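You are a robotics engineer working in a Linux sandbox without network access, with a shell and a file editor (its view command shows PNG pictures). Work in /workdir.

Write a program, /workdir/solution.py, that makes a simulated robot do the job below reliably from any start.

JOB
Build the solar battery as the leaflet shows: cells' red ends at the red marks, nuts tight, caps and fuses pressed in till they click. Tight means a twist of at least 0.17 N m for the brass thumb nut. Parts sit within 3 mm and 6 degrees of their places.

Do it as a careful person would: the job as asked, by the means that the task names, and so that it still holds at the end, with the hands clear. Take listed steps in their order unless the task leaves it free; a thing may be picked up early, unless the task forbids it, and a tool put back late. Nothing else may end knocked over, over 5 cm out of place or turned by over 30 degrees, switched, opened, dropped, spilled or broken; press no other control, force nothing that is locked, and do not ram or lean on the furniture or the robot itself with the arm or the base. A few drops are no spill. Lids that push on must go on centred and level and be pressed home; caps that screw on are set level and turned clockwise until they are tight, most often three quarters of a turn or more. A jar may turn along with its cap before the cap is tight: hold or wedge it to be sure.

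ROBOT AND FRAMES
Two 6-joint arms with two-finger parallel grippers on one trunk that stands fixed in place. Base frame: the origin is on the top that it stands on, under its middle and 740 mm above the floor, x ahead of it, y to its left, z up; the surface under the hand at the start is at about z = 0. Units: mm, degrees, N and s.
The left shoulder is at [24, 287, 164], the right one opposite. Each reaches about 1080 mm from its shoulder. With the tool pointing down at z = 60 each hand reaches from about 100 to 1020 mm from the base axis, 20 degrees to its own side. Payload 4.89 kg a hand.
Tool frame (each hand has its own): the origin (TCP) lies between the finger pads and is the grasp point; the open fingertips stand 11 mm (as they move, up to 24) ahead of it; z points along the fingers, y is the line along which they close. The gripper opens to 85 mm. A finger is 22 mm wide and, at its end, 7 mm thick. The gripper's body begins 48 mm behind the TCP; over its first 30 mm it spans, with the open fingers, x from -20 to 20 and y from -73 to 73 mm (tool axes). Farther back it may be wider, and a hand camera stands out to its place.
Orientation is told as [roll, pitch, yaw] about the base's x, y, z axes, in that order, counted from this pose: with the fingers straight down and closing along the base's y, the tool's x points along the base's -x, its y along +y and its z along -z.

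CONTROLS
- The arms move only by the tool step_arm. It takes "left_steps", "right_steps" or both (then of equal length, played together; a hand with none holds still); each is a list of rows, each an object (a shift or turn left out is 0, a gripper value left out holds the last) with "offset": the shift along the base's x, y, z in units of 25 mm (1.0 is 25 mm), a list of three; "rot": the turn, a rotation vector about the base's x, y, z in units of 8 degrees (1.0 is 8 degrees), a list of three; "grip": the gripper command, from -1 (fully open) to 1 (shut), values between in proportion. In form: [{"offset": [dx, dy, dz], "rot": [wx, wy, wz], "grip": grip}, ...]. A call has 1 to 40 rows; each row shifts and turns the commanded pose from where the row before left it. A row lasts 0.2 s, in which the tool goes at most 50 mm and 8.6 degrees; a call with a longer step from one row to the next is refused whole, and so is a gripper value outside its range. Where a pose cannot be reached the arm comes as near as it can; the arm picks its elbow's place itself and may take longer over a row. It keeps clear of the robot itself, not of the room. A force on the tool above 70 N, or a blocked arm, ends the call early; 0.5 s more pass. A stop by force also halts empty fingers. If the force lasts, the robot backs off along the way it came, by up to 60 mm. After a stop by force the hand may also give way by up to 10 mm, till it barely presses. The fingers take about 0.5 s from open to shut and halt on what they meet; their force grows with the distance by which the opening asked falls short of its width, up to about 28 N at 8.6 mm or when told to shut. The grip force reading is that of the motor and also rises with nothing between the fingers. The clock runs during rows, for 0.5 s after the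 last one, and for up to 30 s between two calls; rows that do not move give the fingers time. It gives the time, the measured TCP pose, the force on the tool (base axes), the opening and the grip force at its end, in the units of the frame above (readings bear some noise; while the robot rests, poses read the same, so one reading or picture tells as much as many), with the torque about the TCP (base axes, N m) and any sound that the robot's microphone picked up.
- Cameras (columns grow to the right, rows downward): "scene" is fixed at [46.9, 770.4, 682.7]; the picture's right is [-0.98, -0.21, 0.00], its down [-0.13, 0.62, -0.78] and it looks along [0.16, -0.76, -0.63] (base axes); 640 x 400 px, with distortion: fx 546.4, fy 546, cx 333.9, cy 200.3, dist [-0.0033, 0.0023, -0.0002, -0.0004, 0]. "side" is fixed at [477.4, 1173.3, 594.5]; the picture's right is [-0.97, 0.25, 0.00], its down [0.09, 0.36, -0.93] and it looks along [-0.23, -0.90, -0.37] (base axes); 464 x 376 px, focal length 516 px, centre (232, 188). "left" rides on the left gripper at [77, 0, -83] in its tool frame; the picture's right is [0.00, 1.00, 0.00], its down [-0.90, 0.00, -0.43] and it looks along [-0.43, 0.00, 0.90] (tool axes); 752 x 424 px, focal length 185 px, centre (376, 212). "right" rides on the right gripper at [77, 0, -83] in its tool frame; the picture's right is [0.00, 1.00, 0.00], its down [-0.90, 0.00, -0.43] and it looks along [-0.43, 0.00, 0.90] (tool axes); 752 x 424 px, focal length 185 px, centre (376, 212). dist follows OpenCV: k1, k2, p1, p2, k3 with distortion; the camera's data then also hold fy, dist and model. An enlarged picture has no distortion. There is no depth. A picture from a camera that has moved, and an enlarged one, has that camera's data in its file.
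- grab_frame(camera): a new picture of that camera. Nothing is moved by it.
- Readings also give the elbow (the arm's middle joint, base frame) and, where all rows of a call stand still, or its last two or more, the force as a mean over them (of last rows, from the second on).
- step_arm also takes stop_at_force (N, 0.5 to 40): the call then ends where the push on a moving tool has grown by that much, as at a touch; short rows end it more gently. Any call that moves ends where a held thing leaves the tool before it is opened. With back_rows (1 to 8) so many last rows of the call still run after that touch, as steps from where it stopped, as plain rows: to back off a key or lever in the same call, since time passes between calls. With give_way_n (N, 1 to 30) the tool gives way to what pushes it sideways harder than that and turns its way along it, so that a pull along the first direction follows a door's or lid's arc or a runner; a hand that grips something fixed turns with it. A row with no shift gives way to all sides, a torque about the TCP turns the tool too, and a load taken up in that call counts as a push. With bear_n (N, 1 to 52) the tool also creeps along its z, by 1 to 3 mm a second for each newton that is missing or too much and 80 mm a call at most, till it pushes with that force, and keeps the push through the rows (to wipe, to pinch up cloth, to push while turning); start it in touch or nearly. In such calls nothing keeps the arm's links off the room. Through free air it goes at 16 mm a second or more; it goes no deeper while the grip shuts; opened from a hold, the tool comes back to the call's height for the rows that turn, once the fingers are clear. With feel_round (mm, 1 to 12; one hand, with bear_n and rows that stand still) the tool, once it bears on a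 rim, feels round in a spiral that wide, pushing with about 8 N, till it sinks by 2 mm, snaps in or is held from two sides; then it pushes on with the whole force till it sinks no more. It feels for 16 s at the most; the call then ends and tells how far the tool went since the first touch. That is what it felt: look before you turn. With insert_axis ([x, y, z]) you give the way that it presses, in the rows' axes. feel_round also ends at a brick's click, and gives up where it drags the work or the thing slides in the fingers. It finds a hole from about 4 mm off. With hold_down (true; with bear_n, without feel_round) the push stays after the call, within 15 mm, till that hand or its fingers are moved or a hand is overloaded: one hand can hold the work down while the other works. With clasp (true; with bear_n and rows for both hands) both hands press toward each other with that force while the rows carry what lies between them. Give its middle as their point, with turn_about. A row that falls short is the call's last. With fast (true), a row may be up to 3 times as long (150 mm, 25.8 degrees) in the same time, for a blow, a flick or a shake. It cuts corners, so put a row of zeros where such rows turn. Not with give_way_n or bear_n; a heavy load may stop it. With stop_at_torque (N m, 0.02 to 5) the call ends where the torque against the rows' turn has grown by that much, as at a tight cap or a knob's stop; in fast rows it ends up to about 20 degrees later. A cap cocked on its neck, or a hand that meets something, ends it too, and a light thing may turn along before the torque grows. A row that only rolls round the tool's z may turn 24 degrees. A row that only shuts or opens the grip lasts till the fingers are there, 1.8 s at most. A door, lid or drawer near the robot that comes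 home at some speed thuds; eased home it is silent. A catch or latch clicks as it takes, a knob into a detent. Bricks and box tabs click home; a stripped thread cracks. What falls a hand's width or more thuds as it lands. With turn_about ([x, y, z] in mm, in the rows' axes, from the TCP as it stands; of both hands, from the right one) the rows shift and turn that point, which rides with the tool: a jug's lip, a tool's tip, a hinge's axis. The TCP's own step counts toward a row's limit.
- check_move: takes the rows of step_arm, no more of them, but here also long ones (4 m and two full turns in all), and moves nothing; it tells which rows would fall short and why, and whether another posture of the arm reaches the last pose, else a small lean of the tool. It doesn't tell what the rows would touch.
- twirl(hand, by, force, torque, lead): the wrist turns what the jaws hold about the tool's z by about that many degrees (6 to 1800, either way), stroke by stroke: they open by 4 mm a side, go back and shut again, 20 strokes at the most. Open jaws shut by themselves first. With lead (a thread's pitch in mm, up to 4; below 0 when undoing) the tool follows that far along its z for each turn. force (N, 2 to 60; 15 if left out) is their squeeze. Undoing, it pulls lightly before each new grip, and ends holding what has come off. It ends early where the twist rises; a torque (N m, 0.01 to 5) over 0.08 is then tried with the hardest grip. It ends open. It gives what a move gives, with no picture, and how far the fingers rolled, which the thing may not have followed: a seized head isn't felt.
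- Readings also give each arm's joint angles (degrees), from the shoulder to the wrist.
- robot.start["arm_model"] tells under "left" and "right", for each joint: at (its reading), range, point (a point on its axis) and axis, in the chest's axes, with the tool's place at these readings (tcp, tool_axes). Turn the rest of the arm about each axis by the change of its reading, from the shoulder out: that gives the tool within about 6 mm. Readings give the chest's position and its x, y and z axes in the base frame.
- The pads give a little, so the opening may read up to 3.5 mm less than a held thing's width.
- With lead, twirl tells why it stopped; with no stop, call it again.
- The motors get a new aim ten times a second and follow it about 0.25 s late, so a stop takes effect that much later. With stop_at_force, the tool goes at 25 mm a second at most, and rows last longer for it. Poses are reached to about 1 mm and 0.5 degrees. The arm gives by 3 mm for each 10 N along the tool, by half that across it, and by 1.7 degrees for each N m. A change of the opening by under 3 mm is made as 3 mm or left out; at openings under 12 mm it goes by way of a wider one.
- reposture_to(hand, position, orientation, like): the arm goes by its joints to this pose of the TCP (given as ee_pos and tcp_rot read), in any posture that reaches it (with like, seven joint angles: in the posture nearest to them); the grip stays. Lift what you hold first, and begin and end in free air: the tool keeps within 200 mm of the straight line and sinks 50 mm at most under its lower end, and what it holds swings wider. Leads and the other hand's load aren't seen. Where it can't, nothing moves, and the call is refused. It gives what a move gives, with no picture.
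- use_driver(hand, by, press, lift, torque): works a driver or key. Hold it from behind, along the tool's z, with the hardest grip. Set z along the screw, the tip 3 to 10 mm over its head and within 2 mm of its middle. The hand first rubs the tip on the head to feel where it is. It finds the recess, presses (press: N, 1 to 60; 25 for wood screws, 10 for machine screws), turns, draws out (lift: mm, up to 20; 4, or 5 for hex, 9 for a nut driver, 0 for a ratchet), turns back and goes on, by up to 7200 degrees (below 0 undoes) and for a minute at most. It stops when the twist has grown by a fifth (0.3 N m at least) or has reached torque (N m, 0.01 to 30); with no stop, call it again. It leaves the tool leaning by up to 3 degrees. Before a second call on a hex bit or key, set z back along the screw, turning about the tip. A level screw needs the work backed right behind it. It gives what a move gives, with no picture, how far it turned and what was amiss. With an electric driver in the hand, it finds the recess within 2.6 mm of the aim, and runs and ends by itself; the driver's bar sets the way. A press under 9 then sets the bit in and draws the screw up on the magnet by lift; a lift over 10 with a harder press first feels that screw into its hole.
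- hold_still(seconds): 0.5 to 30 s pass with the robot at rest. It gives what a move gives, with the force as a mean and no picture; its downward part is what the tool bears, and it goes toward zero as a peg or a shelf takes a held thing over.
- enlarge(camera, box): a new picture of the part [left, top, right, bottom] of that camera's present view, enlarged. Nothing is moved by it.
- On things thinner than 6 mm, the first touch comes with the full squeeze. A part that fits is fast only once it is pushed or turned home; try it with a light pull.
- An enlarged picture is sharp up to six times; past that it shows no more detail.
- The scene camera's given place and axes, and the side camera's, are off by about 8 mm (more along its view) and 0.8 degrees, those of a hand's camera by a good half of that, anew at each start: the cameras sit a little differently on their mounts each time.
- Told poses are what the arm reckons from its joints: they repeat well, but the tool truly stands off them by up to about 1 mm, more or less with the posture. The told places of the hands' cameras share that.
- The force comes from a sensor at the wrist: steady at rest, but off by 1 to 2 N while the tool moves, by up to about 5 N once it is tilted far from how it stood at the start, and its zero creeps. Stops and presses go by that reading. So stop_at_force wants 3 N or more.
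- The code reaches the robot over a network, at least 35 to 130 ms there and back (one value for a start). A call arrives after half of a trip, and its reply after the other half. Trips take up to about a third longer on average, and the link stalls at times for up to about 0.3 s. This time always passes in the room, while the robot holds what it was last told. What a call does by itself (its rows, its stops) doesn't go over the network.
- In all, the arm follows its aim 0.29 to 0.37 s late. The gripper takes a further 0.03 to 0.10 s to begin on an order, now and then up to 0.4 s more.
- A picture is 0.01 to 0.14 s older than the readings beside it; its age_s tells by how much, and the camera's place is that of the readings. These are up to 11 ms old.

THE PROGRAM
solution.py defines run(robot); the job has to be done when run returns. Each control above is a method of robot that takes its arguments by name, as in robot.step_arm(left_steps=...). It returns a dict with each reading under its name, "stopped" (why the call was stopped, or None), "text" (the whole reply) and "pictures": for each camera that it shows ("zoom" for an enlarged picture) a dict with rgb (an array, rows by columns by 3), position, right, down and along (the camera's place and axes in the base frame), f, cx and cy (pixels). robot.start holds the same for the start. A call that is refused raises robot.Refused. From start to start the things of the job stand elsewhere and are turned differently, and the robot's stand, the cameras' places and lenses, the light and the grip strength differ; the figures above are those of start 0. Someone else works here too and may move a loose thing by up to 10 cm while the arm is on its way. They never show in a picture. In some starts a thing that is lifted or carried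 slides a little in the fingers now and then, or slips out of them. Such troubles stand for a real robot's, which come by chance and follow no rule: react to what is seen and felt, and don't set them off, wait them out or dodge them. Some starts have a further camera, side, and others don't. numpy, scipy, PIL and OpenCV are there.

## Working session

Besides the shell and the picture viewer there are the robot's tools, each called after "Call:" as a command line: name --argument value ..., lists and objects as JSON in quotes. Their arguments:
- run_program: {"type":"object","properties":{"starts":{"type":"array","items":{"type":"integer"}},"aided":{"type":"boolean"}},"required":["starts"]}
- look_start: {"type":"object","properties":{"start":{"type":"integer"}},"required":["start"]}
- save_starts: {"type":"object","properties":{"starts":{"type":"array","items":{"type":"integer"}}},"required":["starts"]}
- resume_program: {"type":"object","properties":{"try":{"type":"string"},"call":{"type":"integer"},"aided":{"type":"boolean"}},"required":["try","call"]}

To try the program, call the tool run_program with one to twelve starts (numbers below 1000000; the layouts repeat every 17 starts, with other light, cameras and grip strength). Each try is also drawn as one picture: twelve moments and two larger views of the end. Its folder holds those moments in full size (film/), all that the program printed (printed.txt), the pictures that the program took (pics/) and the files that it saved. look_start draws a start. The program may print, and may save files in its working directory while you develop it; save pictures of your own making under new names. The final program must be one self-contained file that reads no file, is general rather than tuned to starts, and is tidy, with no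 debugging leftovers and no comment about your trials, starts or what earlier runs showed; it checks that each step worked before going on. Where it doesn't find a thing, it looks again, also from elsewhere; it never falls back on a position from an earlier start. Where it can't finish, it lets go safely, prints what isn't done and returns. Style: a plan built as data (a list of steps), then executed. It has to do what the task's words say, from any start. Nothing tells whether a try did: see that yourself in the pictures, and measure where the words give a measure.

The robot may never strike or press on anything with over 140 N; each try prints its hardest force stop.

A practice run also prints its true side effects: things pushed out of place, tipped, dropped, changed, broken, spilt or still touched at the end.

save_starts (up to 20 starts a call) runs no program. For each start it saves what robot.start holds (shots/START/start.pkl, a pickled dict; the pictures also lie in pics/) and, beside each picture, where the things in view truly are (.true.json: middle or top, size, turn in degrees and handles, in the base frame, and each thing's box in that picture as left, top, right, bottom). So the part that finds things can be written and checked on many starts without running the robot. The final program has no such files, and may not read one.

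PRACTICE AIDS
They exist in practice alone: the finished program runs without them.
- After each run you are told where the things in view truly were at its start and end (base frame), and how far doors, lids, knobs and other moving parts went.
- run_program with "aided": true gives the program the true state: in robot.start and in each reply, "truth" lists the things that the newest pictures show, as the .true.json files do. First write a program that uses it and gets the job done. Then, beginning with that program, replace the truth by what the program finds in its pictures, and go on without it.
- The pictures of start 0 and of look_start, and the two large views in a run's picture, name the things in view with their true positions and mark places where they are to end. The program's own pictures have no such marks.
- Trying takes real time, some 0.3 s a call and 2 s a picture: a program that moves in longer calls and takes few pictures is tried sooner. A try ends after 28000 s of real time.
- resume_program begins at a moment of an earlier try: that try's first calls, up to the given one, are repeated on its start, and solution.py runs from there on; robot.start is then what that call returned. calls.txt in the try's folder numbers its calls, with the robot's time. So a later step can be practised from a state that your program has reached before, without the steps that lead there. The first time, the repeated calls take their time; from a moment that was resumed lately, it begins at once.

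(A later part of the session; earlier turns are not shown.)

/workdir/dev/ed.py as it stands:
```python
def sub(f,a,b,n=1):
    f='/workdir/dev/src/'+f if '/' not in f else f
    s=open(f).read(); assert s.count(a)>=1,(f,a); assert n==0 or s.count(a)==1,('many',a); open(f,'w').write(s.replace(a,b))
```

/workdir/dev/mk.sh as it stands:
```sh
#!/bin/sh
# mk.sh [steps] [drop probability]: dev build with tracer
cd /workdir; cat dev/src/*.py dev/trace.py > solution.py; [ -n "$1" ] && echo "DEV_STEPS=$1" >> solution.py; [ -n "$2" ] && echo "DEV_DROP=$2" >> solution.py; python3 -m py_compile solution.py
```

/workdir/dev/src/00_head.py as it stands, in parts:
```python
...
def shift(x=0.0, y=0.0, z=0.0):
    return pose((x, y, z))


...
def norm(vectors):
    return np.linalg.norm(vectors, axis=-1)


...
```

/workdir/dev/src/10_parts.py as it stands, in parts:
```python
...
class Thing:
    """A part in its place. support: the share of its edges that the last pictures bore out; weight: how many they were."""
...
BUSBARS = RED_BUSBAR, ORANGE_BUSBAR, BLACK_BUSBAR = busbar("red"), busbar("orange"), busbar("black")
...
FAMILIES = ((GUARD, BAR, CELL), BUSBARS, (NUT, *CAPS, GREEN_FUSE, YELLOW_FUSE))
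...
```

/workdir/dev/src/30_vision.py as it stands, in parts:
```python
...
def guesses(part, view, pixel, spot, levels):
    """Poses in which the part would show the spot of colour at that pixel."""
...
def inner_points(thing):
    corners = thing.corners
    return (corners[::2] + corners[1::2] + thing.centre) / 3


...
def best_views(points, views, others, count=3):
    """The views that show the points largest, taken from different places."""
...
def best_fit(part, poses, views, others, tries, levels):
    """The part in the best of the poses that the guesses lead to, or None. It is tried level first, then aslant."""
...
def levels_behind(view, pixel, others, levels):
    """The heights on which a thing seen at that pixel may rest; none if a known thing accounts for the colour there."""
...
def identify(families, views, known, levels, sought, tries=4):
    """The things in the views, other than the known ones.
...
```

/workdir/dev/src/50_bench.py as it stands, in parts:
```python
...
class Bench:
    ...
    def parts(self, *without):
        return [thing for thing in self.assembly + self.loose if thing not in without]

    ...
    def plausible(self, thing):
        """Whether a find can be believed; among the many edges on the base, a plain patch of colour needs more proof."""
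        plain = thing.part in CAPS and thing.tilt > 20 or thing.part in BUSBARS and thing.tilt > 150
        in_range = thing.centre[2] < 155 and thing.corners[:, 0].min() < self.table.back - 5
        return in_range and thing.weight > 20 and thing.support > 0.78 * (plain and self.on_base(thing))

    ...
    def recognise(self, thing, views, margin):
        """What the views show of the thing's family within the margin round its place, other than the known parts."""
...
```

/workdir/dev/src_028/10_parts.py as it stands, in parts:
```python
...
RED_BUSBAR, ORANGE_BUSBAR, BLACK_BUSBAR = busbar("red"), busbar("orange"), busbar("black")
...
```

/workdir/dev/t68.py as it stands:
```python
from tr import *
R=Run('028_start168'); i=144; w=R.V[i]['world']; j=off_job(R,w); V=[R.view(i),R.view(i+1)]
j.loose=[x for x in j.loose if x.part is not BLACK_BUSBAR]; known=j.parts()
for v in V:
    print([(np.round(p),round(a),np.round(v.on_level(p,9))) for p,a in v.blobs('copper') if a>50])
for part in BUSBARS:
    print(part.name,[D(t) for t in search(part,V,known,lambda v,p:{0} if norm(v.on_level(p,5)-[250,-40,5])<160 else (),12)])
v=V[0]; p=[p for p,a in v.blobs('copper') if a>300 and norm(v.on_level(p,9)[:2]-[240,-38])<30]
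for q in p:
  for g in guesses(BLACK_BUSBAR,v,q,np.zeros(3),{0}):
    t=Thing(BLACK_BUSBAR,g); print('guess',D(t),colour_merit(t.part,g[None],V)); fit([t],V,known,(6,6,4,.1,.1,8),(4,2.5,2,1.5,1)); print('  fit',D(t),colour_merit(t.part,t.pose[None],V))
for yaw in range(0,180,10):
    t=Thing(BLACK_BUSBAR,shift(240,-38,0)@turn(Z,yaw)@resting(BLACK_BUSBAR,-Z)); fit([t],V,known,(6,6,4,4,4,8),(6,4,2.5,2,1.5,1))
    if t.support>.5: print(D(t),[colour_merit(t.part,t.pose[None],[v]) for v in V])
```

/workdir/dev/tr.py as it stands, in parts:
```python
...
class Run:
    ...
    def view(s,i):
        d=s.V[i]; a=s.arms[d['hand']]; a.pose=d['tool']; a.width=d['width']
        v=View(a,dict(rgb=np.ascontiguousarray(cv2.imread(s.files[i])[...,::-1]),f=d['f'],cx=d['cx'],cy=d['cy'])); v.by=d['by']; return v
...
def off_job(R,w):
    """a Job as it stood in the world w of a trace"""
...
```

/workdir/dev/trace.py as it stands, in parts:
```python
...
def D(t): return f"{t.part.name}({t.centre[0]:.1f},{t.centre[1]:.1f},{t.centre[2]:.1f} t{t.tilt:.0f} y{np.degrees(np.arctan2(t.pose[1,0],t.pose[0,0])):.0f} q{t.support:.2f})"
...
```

```bash
cd /workdir/dev && cat >> t68.py <<'EOF'
print([D(t) for t in known if norm(t.centre-[240,-37,5])<120])
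q=p[0]; print(levels_behind(v,q,known,{0}))
poses=list(guesses(BLACK_BUSBAR,v,q,np.zeros(3),{0})); ch=best_views(np.vstack([inner_points(Thing(BLACK_BUSBAR,e))[::3] for e in poses]),V,known); print(len(poses),len(ch))
b=best_fit(BLACK_BUSBAR,poses,ch,known,12,{0}); print(b and D(b))
EOF
python3 t68.py | tail -4
```

```text
['orange busbar(240.3,-37.5,4.6 t175 y127 q0.77 w0)']
()
1 2
None
```

```bash
cd /workdir/dev && cat > t68.py <<'EOF'
from tr import *
R=Run('028_start168'); i=144; w=R.V[i]['world']; j=off_job(R,w)
j.loose=[x for x in j.loose if x.part not in BUSBARS]; known=j.parts()
for spots in (3,2):
  for p in BUSBARS: p.spots=p.spots[:spots]
  for i,m in((142,18),(144,130)):
    V=[R.view(i),R.view(i+1)]; t0=time.process_time()
    print(spots,i,[D(t) for t in j.recognise(Thing(BLACK_BUSBAR,shift(250,-40,0)),V,m)],round(time.process_time()-t0))
  V=[R.view(i) for i in range(146,158)]; t0=time.process_time()
  print([D(t) for t in identify(FAMILIES,V,j.assembly,j.on_table,BLACK_BUSBAR) if t.part in BUSBARS and j.plausible(t)],round(time.process_time()-t0))
EOF
python3 t68.py
```

```text
3 142 ['black busbar(240.6,-37.3,4.5 t180 y127 q0.87 w177)'] 0
3 144 ['black busbar(240.7,-37.0,5.1 t180 y-53 q0.81 w177)'] 1
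['black busbar(240.5,-38.0,6.9 t180 y-54 q0.78 w256)'] 23
2 142 ['black busbar(240.6,-37.3,4.5 t180 y127 q0.87 w177)'] 0
2 144 ['black busbar(240.7,-37.0,5.1 t180 y-53 q0.81 w177)'] 1
['black busbar(240.5,-38.0,6.9 t180 y-54 q0.78 w256)'] 23
```

```bash
cd /workdir/dev && PYTHONPATH=. python3 -c "
from ed import sub
sub('10_parts.py', ''', (\"copper\", (0, 0, 0))]''', ']')" && (time python3 t58.py '027_start15[0-5]' > /tmp/t58_n3.txt 2>&1); cut -c1-220 /tmp/t58_n3.txt
```

```text
027_start150 93 HUNT 7s was thumb nut(261.0,445.7,14.7 t1 q0.60) -> thumb nut(261.1,445.7,14.7 t0 y31 q0.63 w68)
027_start150 23 inspects 1 hunts 28s
027_start151 98 HUNT 7s was thumb nut(224.3,86.9,9.1 t0 q0.62) -> thumb nut(224.3,86.9,9.1 t0 y-48 q0.65 w70)
027_start151 22 inspects 1 hunts 24s
027_start152 21 inspects 0 hunts 22s
027_start153 21 inspects 0 hunts 23s
027_start154 20 inspects 0 hunts 23s
027_start155 154 HUNT 8s was thumb nut(321.1,228.6,19.0 t90 q0.62) -> thumb nut(322.3,229.5,17.7 t84 y141 q0.76 w78)
027_start155 166 HUNT 7s was black cap(396.2,-259.3,14.5 t0 q0.66) -> black cap(396.2,-259.3,14.5 t0 y-20 q0.66 w52)
027_start155 26 inspects 2 hunts 40s
real	1m30.923s
user	2m39.403s
sys	0m1.462s
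```

```bash
cd /workdir/dev && cat src/40_room.py
```

```text
# ---------------------------------------------------------------- room to move

class Relief:
    """The height of things over a patch of the table, also when they are thickened by some margins."""

    def __init__(self, things, low, high, pitch, margins):
        self.low, self.pitch = np.array(low[:2], float), pitch
        self.shape = np.ceil((np.array(high[:2]) - self.low) / pitch).astype(int)
        heights = np.zeros(self.shape, np.float32)
        for thing in things:
            back = inverse(thing.pose)
            for solid in thing.part.solids:
                cells = self.cells(apply(thing.pose, solid.corners))
                (x0, y0), (x1, y1) = cells.min(0), cells.max(0) + 1
                if solid.half[2] > PAINT and x1 - x0 > 1 and y1 - y0 > 1:
                    places = np.moveaxis(np.mgrid[x0:x1, y0:y1, :1][..., 0], 0, -1) * pitch + [*self.low, 500]
                    drop = cast([solid], apply(back, places), np.broadcast_to(-back[:3, 2], places.shape))[0]
                    heights[x0:x1, y0:y1] = np.maximum(heights[x0:x1, y0:y1], 500 - drop)
        sizes = [2 * round(margin / pitch) + 1 for margin in margins]
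        self.levels = [cv2.dilate(heights, cv2.getStructuringElement(cv2.MORPH_ELLIPSE, (size, size))) for size in sizes]

    def cells(self, points):
        return np.clip(np.rint((points[..., :2] - self.low) / self.pitch).astype(int), 0, self.shape - 1)

    def headroom(self, points):
        """For each margin, how far the points lie above the things."""
        cells = self.cells(points)
        flat = cells[..., 0] * self.shape[1] + cells[..., 1]
        return np.array([points[..., 2] - level.ravel()[flat] for level in self.levels])


class Table:
    """What a survey shows besides the parts: where the table is bare, the trays and the leaflet."""
    PITCH = 4

    def __init__(self, views):
        self.grid = np.moveaxis(np.mgrid[0:700:self.PITCH, -1100:1300:self.PITCH, 6:7][..., 0], 0, -1).astype(float)
        self.refresh(views)
        self.leaflet, self.back = [], 560
        behind_trays = self.grid[..., 0] > min([tray.corners[:, 0].max() for tray in self.trays], default=450)
        strips = self.patches(self.seen(views, "paper", (1, 88)) * behind_trays, 1000)
        for patch in sorted(strips, key=lambda strip: strip[:, 0].min())[:1]:
            self.back, sides = patch[:, 0].min(), (patch[:, 1].min(), patch[:, 1].max())
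            sheet = Part("leaflet", [box("paper", (300, np.ptp(sides) + 20, 8), 150, 0, -4)])
            self.leaflet = [Thing(sheet, shift(self.back, np.mean(sides)) @ turn(Y, -50))]

    def refresh(self, views):
        """Notes where the table is bare and where the trays stand."""
        self.elbow_room = self.PITCH * cv2.distanceTransform(self.seen(views, "table", (1, 1)), cv2.DIST_L2, 3)
        self.trays = []
        for patch in self.patches(self.seen(views, "wood", (5, 5)), 8000):
            (x, y), (length, width), angle = cv2.minAreaRect(patch.astype(np.float32))
            solids = [box("any", (length, width, 6))]
            solids += [box("any", (5, width + 2, 10.5), side * (length - 3) / 2) for side in (-1, 1)]
            solids += [box("any", (length + 2, 5, 10.5), 0, side * (width - 3) / 2) for side in (-1, 1)]
            if not self.level(x * X + y * Y):
                self.trays.append(Thing(Part("tray", solids), shift(x, y) @ turn(Z, angle)))

    @property
    def fixtures(self):
        return self.trays + self.leaflet

    def seen(self, views, colour, least):
        """Where some view shows the colour, in patches of at least that many cells each way."""
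        mask = np.uint8(np.max([view.likeness_at(self.grid, colour) > 0.5 for view in views], 0))
        mask = cv2.morphologyEx(mask, cv2.MORPH_CLOSE, np.ones((3, 3)))
        return cv2.morphologyEx(mask, cv2.MORPH_OPEN, np.ones(least))

    def patches(self, mask, least_area):
        _, labels, stats, _ = cv2.connectedComponentsWithStats(np.uint8(mask))
        areas = stats[1:, cv2.CC_STAT_AREA] * self.PITCH ** 2
        return [self.grid[labels == index + 1][:, :2] for index in np.argsort(-areas) if areas[index] > least_area]

    def level(self, point):
        """The height of the tray or of the table under a point."""
        return 6 * any(fills(tray, point * [1, 1, 0] + 3 * Z) for tray in self.trays)

    def free_spots(self, thing, others, goal):
        """Places, some way apart, where the thing would have the bare table to itself, each with a cost."""
        spots, room = self.grid[::5, ::5].reshape(-1, 3) * [1, 1, 0], self.elbow_room[::5, ::5].ravel()
        for other in others:
            local = apply(inverse(other.pose), spots + other.centre * Z) - other.part.centre
            apart = norm(np.maximum(abs(local) - np.ptp(other.part.corners, axis=0) / 2, 0))
            room = np.minimum(room, apart - 0.4 * other.corners[:, 2].max())
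        room, away = room - thing.part.radius, norm(spots - thing.centre)
        usable = (spots[:, 0] > 100) & (spots[:, 0] < self.back - 20) & (room > 15) & (away > 50)
        costs = np.maximum(50 - room, 0) / 25 + away / 800 + norm(spots - goal) / 250
        chosen = []
        for index in np.flatnonzero(usable)[np.argsort(costs[usable])]:
            if len(chosen) < 10 and all(norm(spots[index] - place) > 90 for place, _ in chosen):
                chosen.append((spots[index], costs[index]))
        return chosen


class Room:
    """Where the arms may go: clear of themselves, the walls and the fixed cameras. While one works, the other stands aside."""
    STANDS = ((65, 380), (95, 300), (45, 330), (30, 400), (15, 400), (0, 400), (-15, 400))
    UNDER_SHOULDER = ((150, 165, 195, 225), (70, 88, 112, 999))

    def __init__(self, robot, arms):
        self.arms = arms
        self.cameras = np.array([picture["position"] for name, picture in robot.start["pictures"].items()
                                 if name in ("scene", "side")])
        self.sides = (min(arms[1].pose[1, 3] - 470, -520), max(arms[0].pose[1, 3] + 250, 900))
        self.stands = {}
        self.mind([])

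    def mind(self, things):
        """Notes how far each arm may swing outward before its shoulder meets one of the things, and where it can stand aside."""
        points = np.vstack([0 * X] + [edge_points(thing) for thing in things])
        for arm in self.arms:
            out = (points - arm.root)[:, :2] * [1, arm.side]
            out = out[points[:, 2] > np.interp(norm(out), *self.UNDER_SHOULDER)]
            arm.most_swing = 60 + np.degrees(np.arctan2(out[:, 1], out[:, 0])).min(initial=180)
            stands = np.array([shift(*arm.root[:2]) @ turn(Z, arm.side * swing) @ shift(reach, -arm.side * arm.wrist_offset, 270)
                               @ turn(Z, -arm.side * swing / 2) @ TOOL_DOWN for swing, reach in self.STANDS])
            free = arm.posture(stands)[2] & (self.leeway(arm, arm.balls(stands)) >= 5)
            self.stands[arm] = stands[free][:3] if free.any() else stands[-1:]

    def other(self, arm):
        return self.arms[arm is self.arms[0]]

    def leeway(self, arm, balls):
        """For each pose, how far the arm is from coming too near itself or the room."""
        limb, radii = balls[:, LIMB, :3], balls[:, LIMB, 3]
        return np.min([gaps(balls[:, HAND], balls[:, TRUNK]) - 20,
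                       (limb[..., 1] - radii).min(1) - self.sides[0], self.sides[1] - (limb[..., 1] + radii).max(1),
                       730 - (limb[..., 0] + radii).max(1),
                       (norm(limb[..., :2] - [-40, 0]) - radii).min(1) - 35,
                       (norm(limb[:, :, None] - self.cameras).min(2) - radii).min(1) - 70], 0)

    def passing(self, arm, balls):
        """For each stand of the other arm and each pose, how far the arm is from coming too near it."""
        other = self.other(arm)
        return np.array([gaps(balls[:, OUTER], stand) - 28 for stand in other.balls(self.stands[other])])

    def strain(self, arm, tools):
        """A cost for each tool pose: small where the arm is at ease, infinite where it can't or mustn't be."""
        angles, corners, in_reach = arm.posture(tools)
        balls = arm.balls(tools)
        room = np.minimum(self.leeway(arm, balls), self.passing(arm, balls).max(0))
        cost = (np.clip(1 - room / 30, 0, 1) + np.clip(3 - room / 2, 0, 3) + np.clip(abs(angles[:, 3]) - 140, 0, 30) / 60
                + np.clip(norm(corners[:, -1] - arm.root) - 680, 0, 200) / 150)
        for tool, penalty in arm.shunned:
            along = (norm(tools[:, :3, 3] - tool[:3, 3]) < 20) & (angle_between(tools[:, :3, 2], tool[:3, 2]) < 10)
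            cost += np.where(along, np.where(angle_between(tools[:, :3, 0], tool[:3, 0]) < 25, penalty, min(penalty / 5, 2)), 0)
        return np.where(in_reach & (room > 0), cost, np.inf)

    def way(self, arm, start, end):
        """Poses that lead from start to end, if need be by a bow round the arm's own column or away from the wall."""
        direct = arm.path(start, end)
        middle = direct[len(direct) // 2 - 1]
        outward = unit((middle[:3, 3] - arm.root) * [1, 1, 0])
        vias = [shift(*bow * outward) @ middle for bow in (0, -60, 60, -130, 130, -220)]
        ways = np.array([arm.path(start, via, 6) + arm.path(via, end, 6) for via in vias])
        return ways[np.isinf(self.strain(arm, ways.reshape(-1, 4, 4))).reshape(len(ways), -1).sum(1).argmin()]

    def stand_for(self, arm, tools):
        """The stand at which the other arm leaves the most room for these poses."""
        other = self.other(arm)
        room = np.minimum(self.passing(arm, arm.balls(np.array(tools))).min(1), 25)
        return self.stands[other][np.argmax(room + [4 * other.is_at(stand) for stand in self.stands[other]])]


# ---------------------------------------------------------------- choosing grips

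def tip_height(tools, openings):
    """The height of the fingertips' lowest corner at each tool pose."""
    across, closing, along, height = np.moveaxis(tools[..., 2, :], -1, 0)
    return height + fingertip(openings) * along - 11 * abs(across) - (openings / 2 + 7) * abs(closing)


@functools.lru_cache(None)
def grips_of(part):
    """Ways to hold a part: the tool's poses in the part's frame, the widths, and costs for the poorer holds."""
    grips = []
    for number, pinch in enumerate(part.pinches):
        faces, closing = pinch.faces, np.eye(3)[pinch.axis]
        width, area = 2 * faces.half[pinch.axis], 4 * faces.half.prod() / faces.half[pinch.axis]
        face = np.insert(list(itertools.product(np.linspace(-0.95, 0.95, 20), repeat=2)), pinch.axis, 0, 1) * faces.half
        face[:, 1] *= 0.2 if faces.round else 1
        pads = np.array(list(itertools.product(np.linspace(-11, 11, 7), (-width / 2 - 3, width / 2 + 3), (0, -4, -8, -12, -16))))
        turns = [(turn(Z, spin), np.eye(4)) for spin in range(0, 360, 15)] if faces.round else \
            [(np.eye(4), turn(Z, spin)) for spin in (0, 180)]
        pitch = 2 if faces.round or area > 500 else 1
        for slant in range(0, 360, 15):
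            along = apply(turn(closing, slant), -X if pinch.axis == 2 else -Z)
            axes, extent = np.c_[np.cross(closing, along), closing, along], abs(along) @ faces.half
            offsets = np.arange(-10, 11, 2.5 * pitch) if slant % 90 else [0]
            depths = np.arange(4.5, np.clip(2 * extent - 1.9, 7, 17), pitch)
            tips = np.array([(offset, 0, depth - extent) for offset in offsets for depth in depths])
            relative = face @ axes - tips[:, None]
            held = (relative[..., 2] < 0) & (abs(relative[..., 0]) < 11)
            hold = held.mean(1) * area
            costs = (3 * np.maximum(1 - hold / min(0.7 * area, 300), 0) + 0.3 * number + pinch.risk
                     + abs(held @ face @ axes[:, 0]) / np.maximum(held.sum(1), 1) / 8)
            points = faces.centre + (tips[:, None] + pads) @ axes.T
            free = ((part.corners - faces.centre) @ along).min() > tips[:, 2] - 48
            for solid in part.solids:
                free &= (abs(points - solid.centre) > solid.half + 1.5).any(2).all(1)
            for index in np.flatnonzero(free & (hold > min(45, 0.4 * area))):
                tool = pose(faces.centre + axes @ (tips[index] - fingertip(width) * Z), axes)
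                grips += [(before @ tool @ after, width, costs[index]) for before, after in turns]
    return tuple(np.array(each) for each in zip(*grips))


def edge_points(thing):
    return apply(thing.pose, np.vstack([solid_edges(solid, 999 * X, 2)[0] for solid in thing.part.solids]))


@functools.lru_cache(None)
def hand_points(opening):
    solids = gripper(opening).solids
    return np.vstack([solid_edges(solid, 999 * X, 5)[0] for solid in solids] + [gripper(opening).corners])


def pokes(point, opening, slants):
    """Tool poses with the fingertips at a point; at a slant, it is their lower edge that is there."""
    return np.array([shift(*point) @ turn(Z, yaw) @ turn(Y, slant) @ TOOL_DOWN @ shift(11 * np.sign(slant), 0, -fingertip(opening))
                     for slant in slants for yaw in range(0, 360, 15)])


def spokes(tool, lengths):
    """No shift, and level shifts of these lengths in eight directions about the tool."""
    closing = unit(tool[:3, 1] * [1, 1, 0])
    return [0 * X] + [length * apply(turn(Z, heading), closing) for length in lengths for heading in range(0, 360, 45)]


def leans(tools):
    return angle_between(tools[..., :3, 2], -Z)


@dataclass
class Carry:
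    """How a thing is taken and where it goes.

    grip: the tool's pose in the thing's frame. staged: it goes to the table.
    """
    cost: float
    arm: Arm
    grip: np.ndarray
    width: float
    opening: float
    target: np.ndarray = None
    staged: bool = False

    @property
    def holds(self):
        return self.arm.width > self.width - 5


class Surroundings:
    """The things that a hand has to keep clear of, and what it costs to be among them."""
    STEEPEST = 62
    RELEASE = 5
    CLEARANCE = 18

    def __init__(self, room, things):
        self.room, self.things = room, things
        self.coarse = Relief(things, (-100, -1200), (900, 1400), 6, (45,))
        self.top = 22 + max([100] + [thing.corners[:, 2].max() for thing in things if thing.part.name != "leaflet"])

    def close_up(self, point):
        return Relief(self.things, point - 260, point + 260, 1, (1.4, 3, 7))

    def lifted(self, tools, load=None):
        """The tool poses raised, if need be, until the hand and its load (points in the tool's frame) clear everything."""
        points = apply_each(tools, np.vstack([gripper(30).corners] + ([] if load is None else [load])))
        tools = tools.copy()
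        tools[:, 2, 3] += np.maximum(np.maximum(self.top - points[..., 2], 10 - self.coarse.headroom(points)[0]).max(1), 0)
        return tools

    def low_way(self, arm, end, floor, back):
        """Poses that take the arm's load to the pose end, or just above it, so that it has little way to fall.

        The load keeps close above the things under it, but no lower than floor. It goes round the high ones,
        by a shift at each end of the way and a bow between, and stays in front of x = back.
        """
        relief = Relief(self.things, (-100, -1200), (900, 1400), 4, (12,))
        direct = np.array([arm.aim] * 8 + arm.path(arm.aim, end, 22) + [end] * 8)
        held = apply_each(direct, arm.load)
        points = np.hstack([held, apply_each(direct, hand_points(round(arm.width))[::3])])
        bottoms, index = held[..., 2].min(1), np.arange(len(direct))[:, None]
        leaving, arriving = np.interp(index, (0, 7, 29), (0, 1, 0)), np.interp(index, (7, 29, 37), (0, 1, 0))
        sideways = unit(np.cross(Z, end[:3, 3] - arm.aim[:3, 3]))
        options = []
        for out, into, bow in itertools.product(spokes(arm.aim, (110, 200)), spokes(end, (100, 150)), (0, -300, 300)):
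            shifts = leaving * out + arriving * into + leaving * arriving * bow * sideways
            needed = maximum_filter1d(bottoms + self.CLEARANCE - relief.headroom(points + shifts[:, None])[0].min(1), 3)
            shifts[:, 2] = np.maximum(needed, max(floor, bottoms.min())) - bottoms
            shifts[[0, -1], 2] = np.maximum(shifts[[0, -1], 2], 0)
            risks = 0.5 + (np.maximum(needed, floor) / 35) ** 2 + 15 * (held[..., 0].max(1) + shifts[:, 0] > back)
            options.append((risks @ norm(np.diff(direct[:, :3, 3] + shifts, axis=0, prepend=direct[:1, :3, 3])), shifts))
        allowed, best = min(self.room.strain(arm, direct[[0, -1]]).max(), 2) + 0.7, (np.inf, None)
        for risk, shifts in sorted(options, key=lambda option: option[0]):
            if risk < best[0]:
                way = direct.copy()
                way[:, :3, 3] += shifts
                way[:, 2, 3] += maximum_filter1d(np.maximum(-self.wrist_room(arm, way), 0), 3)
                excess = np.clip(self.room.strain(arm, way) - allowed, 0, 20).sum()
                best = min(best, (risk + 1000 * excess, way), key=lambda option: option[0])
        return best[1]

    def wrist_room(self, arm, tools):
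        wrist = arm.balls(tools)[:, WRIST]
        return (self.coarse.headroom(wrist)[0] - wrist[..., 3]).min(1)

    def arm_cost(self, arm, tools, load=None):
        cost = np.maximum(self.room.strain(arm, tools), self.room.strain(arm, self.lifted(tools, load)))
        cost += np.interp(leans(tools), (0, 45, 60), (0, 1.8, 4))
        return np.where((self.wrist_room(arm, tools) > 0) & (leans(tools) < self.STEEPEST), cost, np.inf)

    @staticmethod
    def hand_cost(relief, tools, openings):
        points = np.vstack([hand_points(round(opening)) for opening in openings])
        touches = np.hstack([relief.headroom(apply_each(some, points)).min(-1) < 1
                             for some in np.array_split(tools, 1 + len(tools) // 100)])
        return np.where(touches[0], np.inf, 0.9 * touches[1] + 0.4 * touches[2])

    def takes(self, thing, arms, grips, widths, costs):
        """Ways to take the thing with these grips, the cheapest first."""
        tools, floor = thing.pose @ grips, np.clip(thing.corners[:, 2].min(), 0, 6)
        usable = np.flatnonzero((leans(tools) < self.STEEPEST) & (abs(tools[:, 2, 1]) < 0.6)
                                & (tip_height(tools, widths) > floor + 1) & (widths < 80))
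        relief = self.close_up(thing.centre)
        found = []
        for width in set(widths[usable]):
            some = usable[widths[usable] == width]
            by_arm = [self.arm_cost(arm, tools[some]) + costs[some] + 0.1 * abs(tools[some, 2, 1]) * 57 for arm in arms]
            worth_it = np.argsort(np.min(by_arm, 0))[:min(600, np.isfinite(np.min(by_arm, 0)).sum())]
            if not len(worth_it):
                continue
            openings = [min(width + extra, 85) for extra in (16, 8)]
            by_opening = np.array([self.hand_cost(relief, tools[some[worth_it]], (width, opening)) + extra_cost
                                   for opening, extra_cost in zip(openings, (0, 0.5))])
            for arm, arm_costs in zip(arms, by_arm):
                found += [Carry(cost, arm, grips[index], width, openings[choice]) for cost, index, choice
                          in zip(arm_costs[worth_it] + by_opening.min(0), some[worth_it], by_opening.argmin(0))
                          if np.isfinite(cost)]
        return sorted(found, key=lambda carry: carry.cost)

    def with_target(self, part, carry, targets, relief, extra=0.0):
        """The carry with the cheapest of the targets."""
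        tools = targets @ carry.grip
        costs = self.arm_cost(carry.arm, tools, apply(inverse(carry.grip), part.corners)) + extra
        costs = costs + abs(carry.arm.posture(tools)[0][:, 3]) / 900
        near = np.argsort(costs)[:24]
        costs = costs[near] + self.hand_cost(relief, tools[near], (carry.width + self.RELEASE,))
        return dataclasses.replace(carry, cost=carry.cost + costs.min(), target=targets[near[costs.argmin()]])

    def to_seat(self, thing, seat, arms):
        """The cheapest way to carry the thing straight to its seat, or None."""
        targets, relief = seat @ turns_of(thing.part), self.close_up(seat[:3, 3])
        grips, widths, costs = grips_of(thing.part)
        suit = (leans(grips) < self.STEEPEST) & (abs(grips[:, 2, 1]) < 0.1) & (tip_height(grips, widths) > 1)
        takes = self.takes(thing, arms, grips[suit], widths[suit], costs[suit])
        best = None
        for arm in arms:
            for carry in [each for each in takes if each.arm is arm][:40]:
                if best is None or carry.cost < best.cost - 0.15:
                    carry = self.with_target(thing.part, carry, targets, relief)
                    best = carry if carry.cost < (best.cost if best else np.inf) else best
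        return best

    def to_open(self, thing):
        """How to drag a thing by its top to where it can be gripped: the arm, its pose on the thing and the shift; or None.

        A thing that stands on edge is dragged so that it tips onto its underside.
        """
        relief, outline = self.close_up(thing.centre), edge_points(thing)
        clearance = cv2.distanceTransform(np.uint8(relief.levels[0] < max(outline[:, 2].min(), 0) + 3), cv2.DIST_L2, 3)

        def tipping(move):
            downward = -unit(move) @ thing.pose[:3, 2]
            return thing.on_edge * (2 * downward ** 2 + downward)

        ends = []
        for heading in range(0, 360, 15):
            track = np.outer(np.arange(0, 151, 5), apply(turn(Z, heading), X))
            room = clearance[tuple(np.moveaxis(relief.cells(outline + track[:, None]), -1, 0))]
            free = np.logical_and.accumulate(np.diff((room == 0).sum(1), prepend=len(outline)) <= 0)
            ends += [(min(room[index].min(), 30) - index / 2, track[index]) for index in np.flatnonzero(free)[4:]]
        moves = []
        for _, move in sorted(ends, key=lambda end: -end[0] - 30 * tipping(end[1])):
            if len(moves) < 8 and all(norm(move - other) > 25 for other in moves):
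                moves.append(move)
        height = outline[:, 2].max()
        top = outline[outline[:, 2] > height - 3].mean(0) * [1, 1, 0] + height * Z
        options = [(np.inf, None)]
        for move in moves:
            tools = pokes(top + 3 * unit(move), 0, (0, -2, 2, -15, 15, -30, 30, -45, 45))
            onward = self.takes(Thing(thing.part, shift(*move) @ thing.pose), self.room.arms, *grips_of(thing.part))
            hand = np.max([self.hand_cost(relief, shift(*share * move) @ tools, (0,)) for share in (0, 0.3, 0.65, 1)], 0)
            extra = (onward[0].cost if onward else CHANCE.uniform(15, 18)) + norm(move) / 100 - 8 * tipping(move)
            for arm in self.room.arms:
                costs = hand + np.maximum(self.arm_cost(arm, tools), self.arm_cost(arm, shift(*move) @ tools))
                options.append((costs.min() + extra, (arm, tools[costs.argmin()], move)))
        return min(options, key=lambda option: option[0])[1]

    def awkwardness(self, frames):
        """For poses of a thing on the table, what it would cost to take it from the side of its top."""
        top = frames[0, :3, 2] * [1, 1, 0]
        lean = shift(z=25) @ turn(np.cross(Z, top), 45) @ turn(Z, np.degrees(np.arctan2(top[1], top[0])))
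        tools = frames @ pose(rotation=frames[0, :3, :3].T) @ lean
        return np.min([self.arm_cost(arm, tools @ turn(Z, spin) @ TOOL_DOWN)
                       for arm in self.room.arms for spin in (0, 180)], 0).clip(0, 8)

    def to_table(self, thing, rest, spots):
        """Ways to take the thing and set it down in that pose on one of the spots, the cheapest first."""
        rests = rest @ turns_of(thing.part)

        def rest_for(grips, widths):
            """The pose that suits each grip, raised if the fingertips would else be in the table."""
            frames = rests[np.argmin(grips[:, :3, 2] @ rests[:, 2, :3].T + 2 * abs(grips[:, :3, 1] @ rests[:, 2, :3].T), -1)]
            drops = np.maximum(1.5 - tip_height(frames @ grips, widths), 0)
            frames[:, 2, 3] += drops
            return frames, drops

        grips, widths, costs = grips_of(thing.part)
        frames, drops = rest_for(grips, widths)
        suit = (leans(frames @ grips) < self.STEEPEST) & (abs((frames @ grips)[:, 2, 1]) < 0.35) & (drops < 6)
        takes = self.takes(thing, self.room.arms, grips[suit], widths[suit], (costs + drops / 3)[suit])
        takes = [carry for arm in self.room.arms for carry in [each for each in takes if each.arm is arm][:2]]
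        carries = []
        for place, extra in spots if takes else ():
            relief = Relief(self.things, place - 200, place + 200, 3, (3, 6, 12))
            places = np.array([shift(*place) @ turn(Z, spin) for spin in range(0, 360, 30)])
            extra = extra + self.awkwardness(places @ rest) / 2
            carries.append(min((self.with_target(thing.part, carry, places @ rest_for(carry.grip[None], carry.width)[0], relief, extra)
                                for carry in takes), key=lambda carry: carry.cost))
        return sorted((dataclasses.replace(carry, staged=True) for carry in carries if np.isfinite(carry.cost)),
                      key=lambda carry: carry.cost)
```

```bash
cd /workdir/dev && rm -rf src_030 && cp -r src src_030 && ./mk.sh && tail -3 ../solution.py | cut -c1-100
```

```text
    finally:
        _dump(); import resource
        P('real', round(time.time() - _T['t0']), 'cpu', round(time.process_time()), 'MB', resource.g
```

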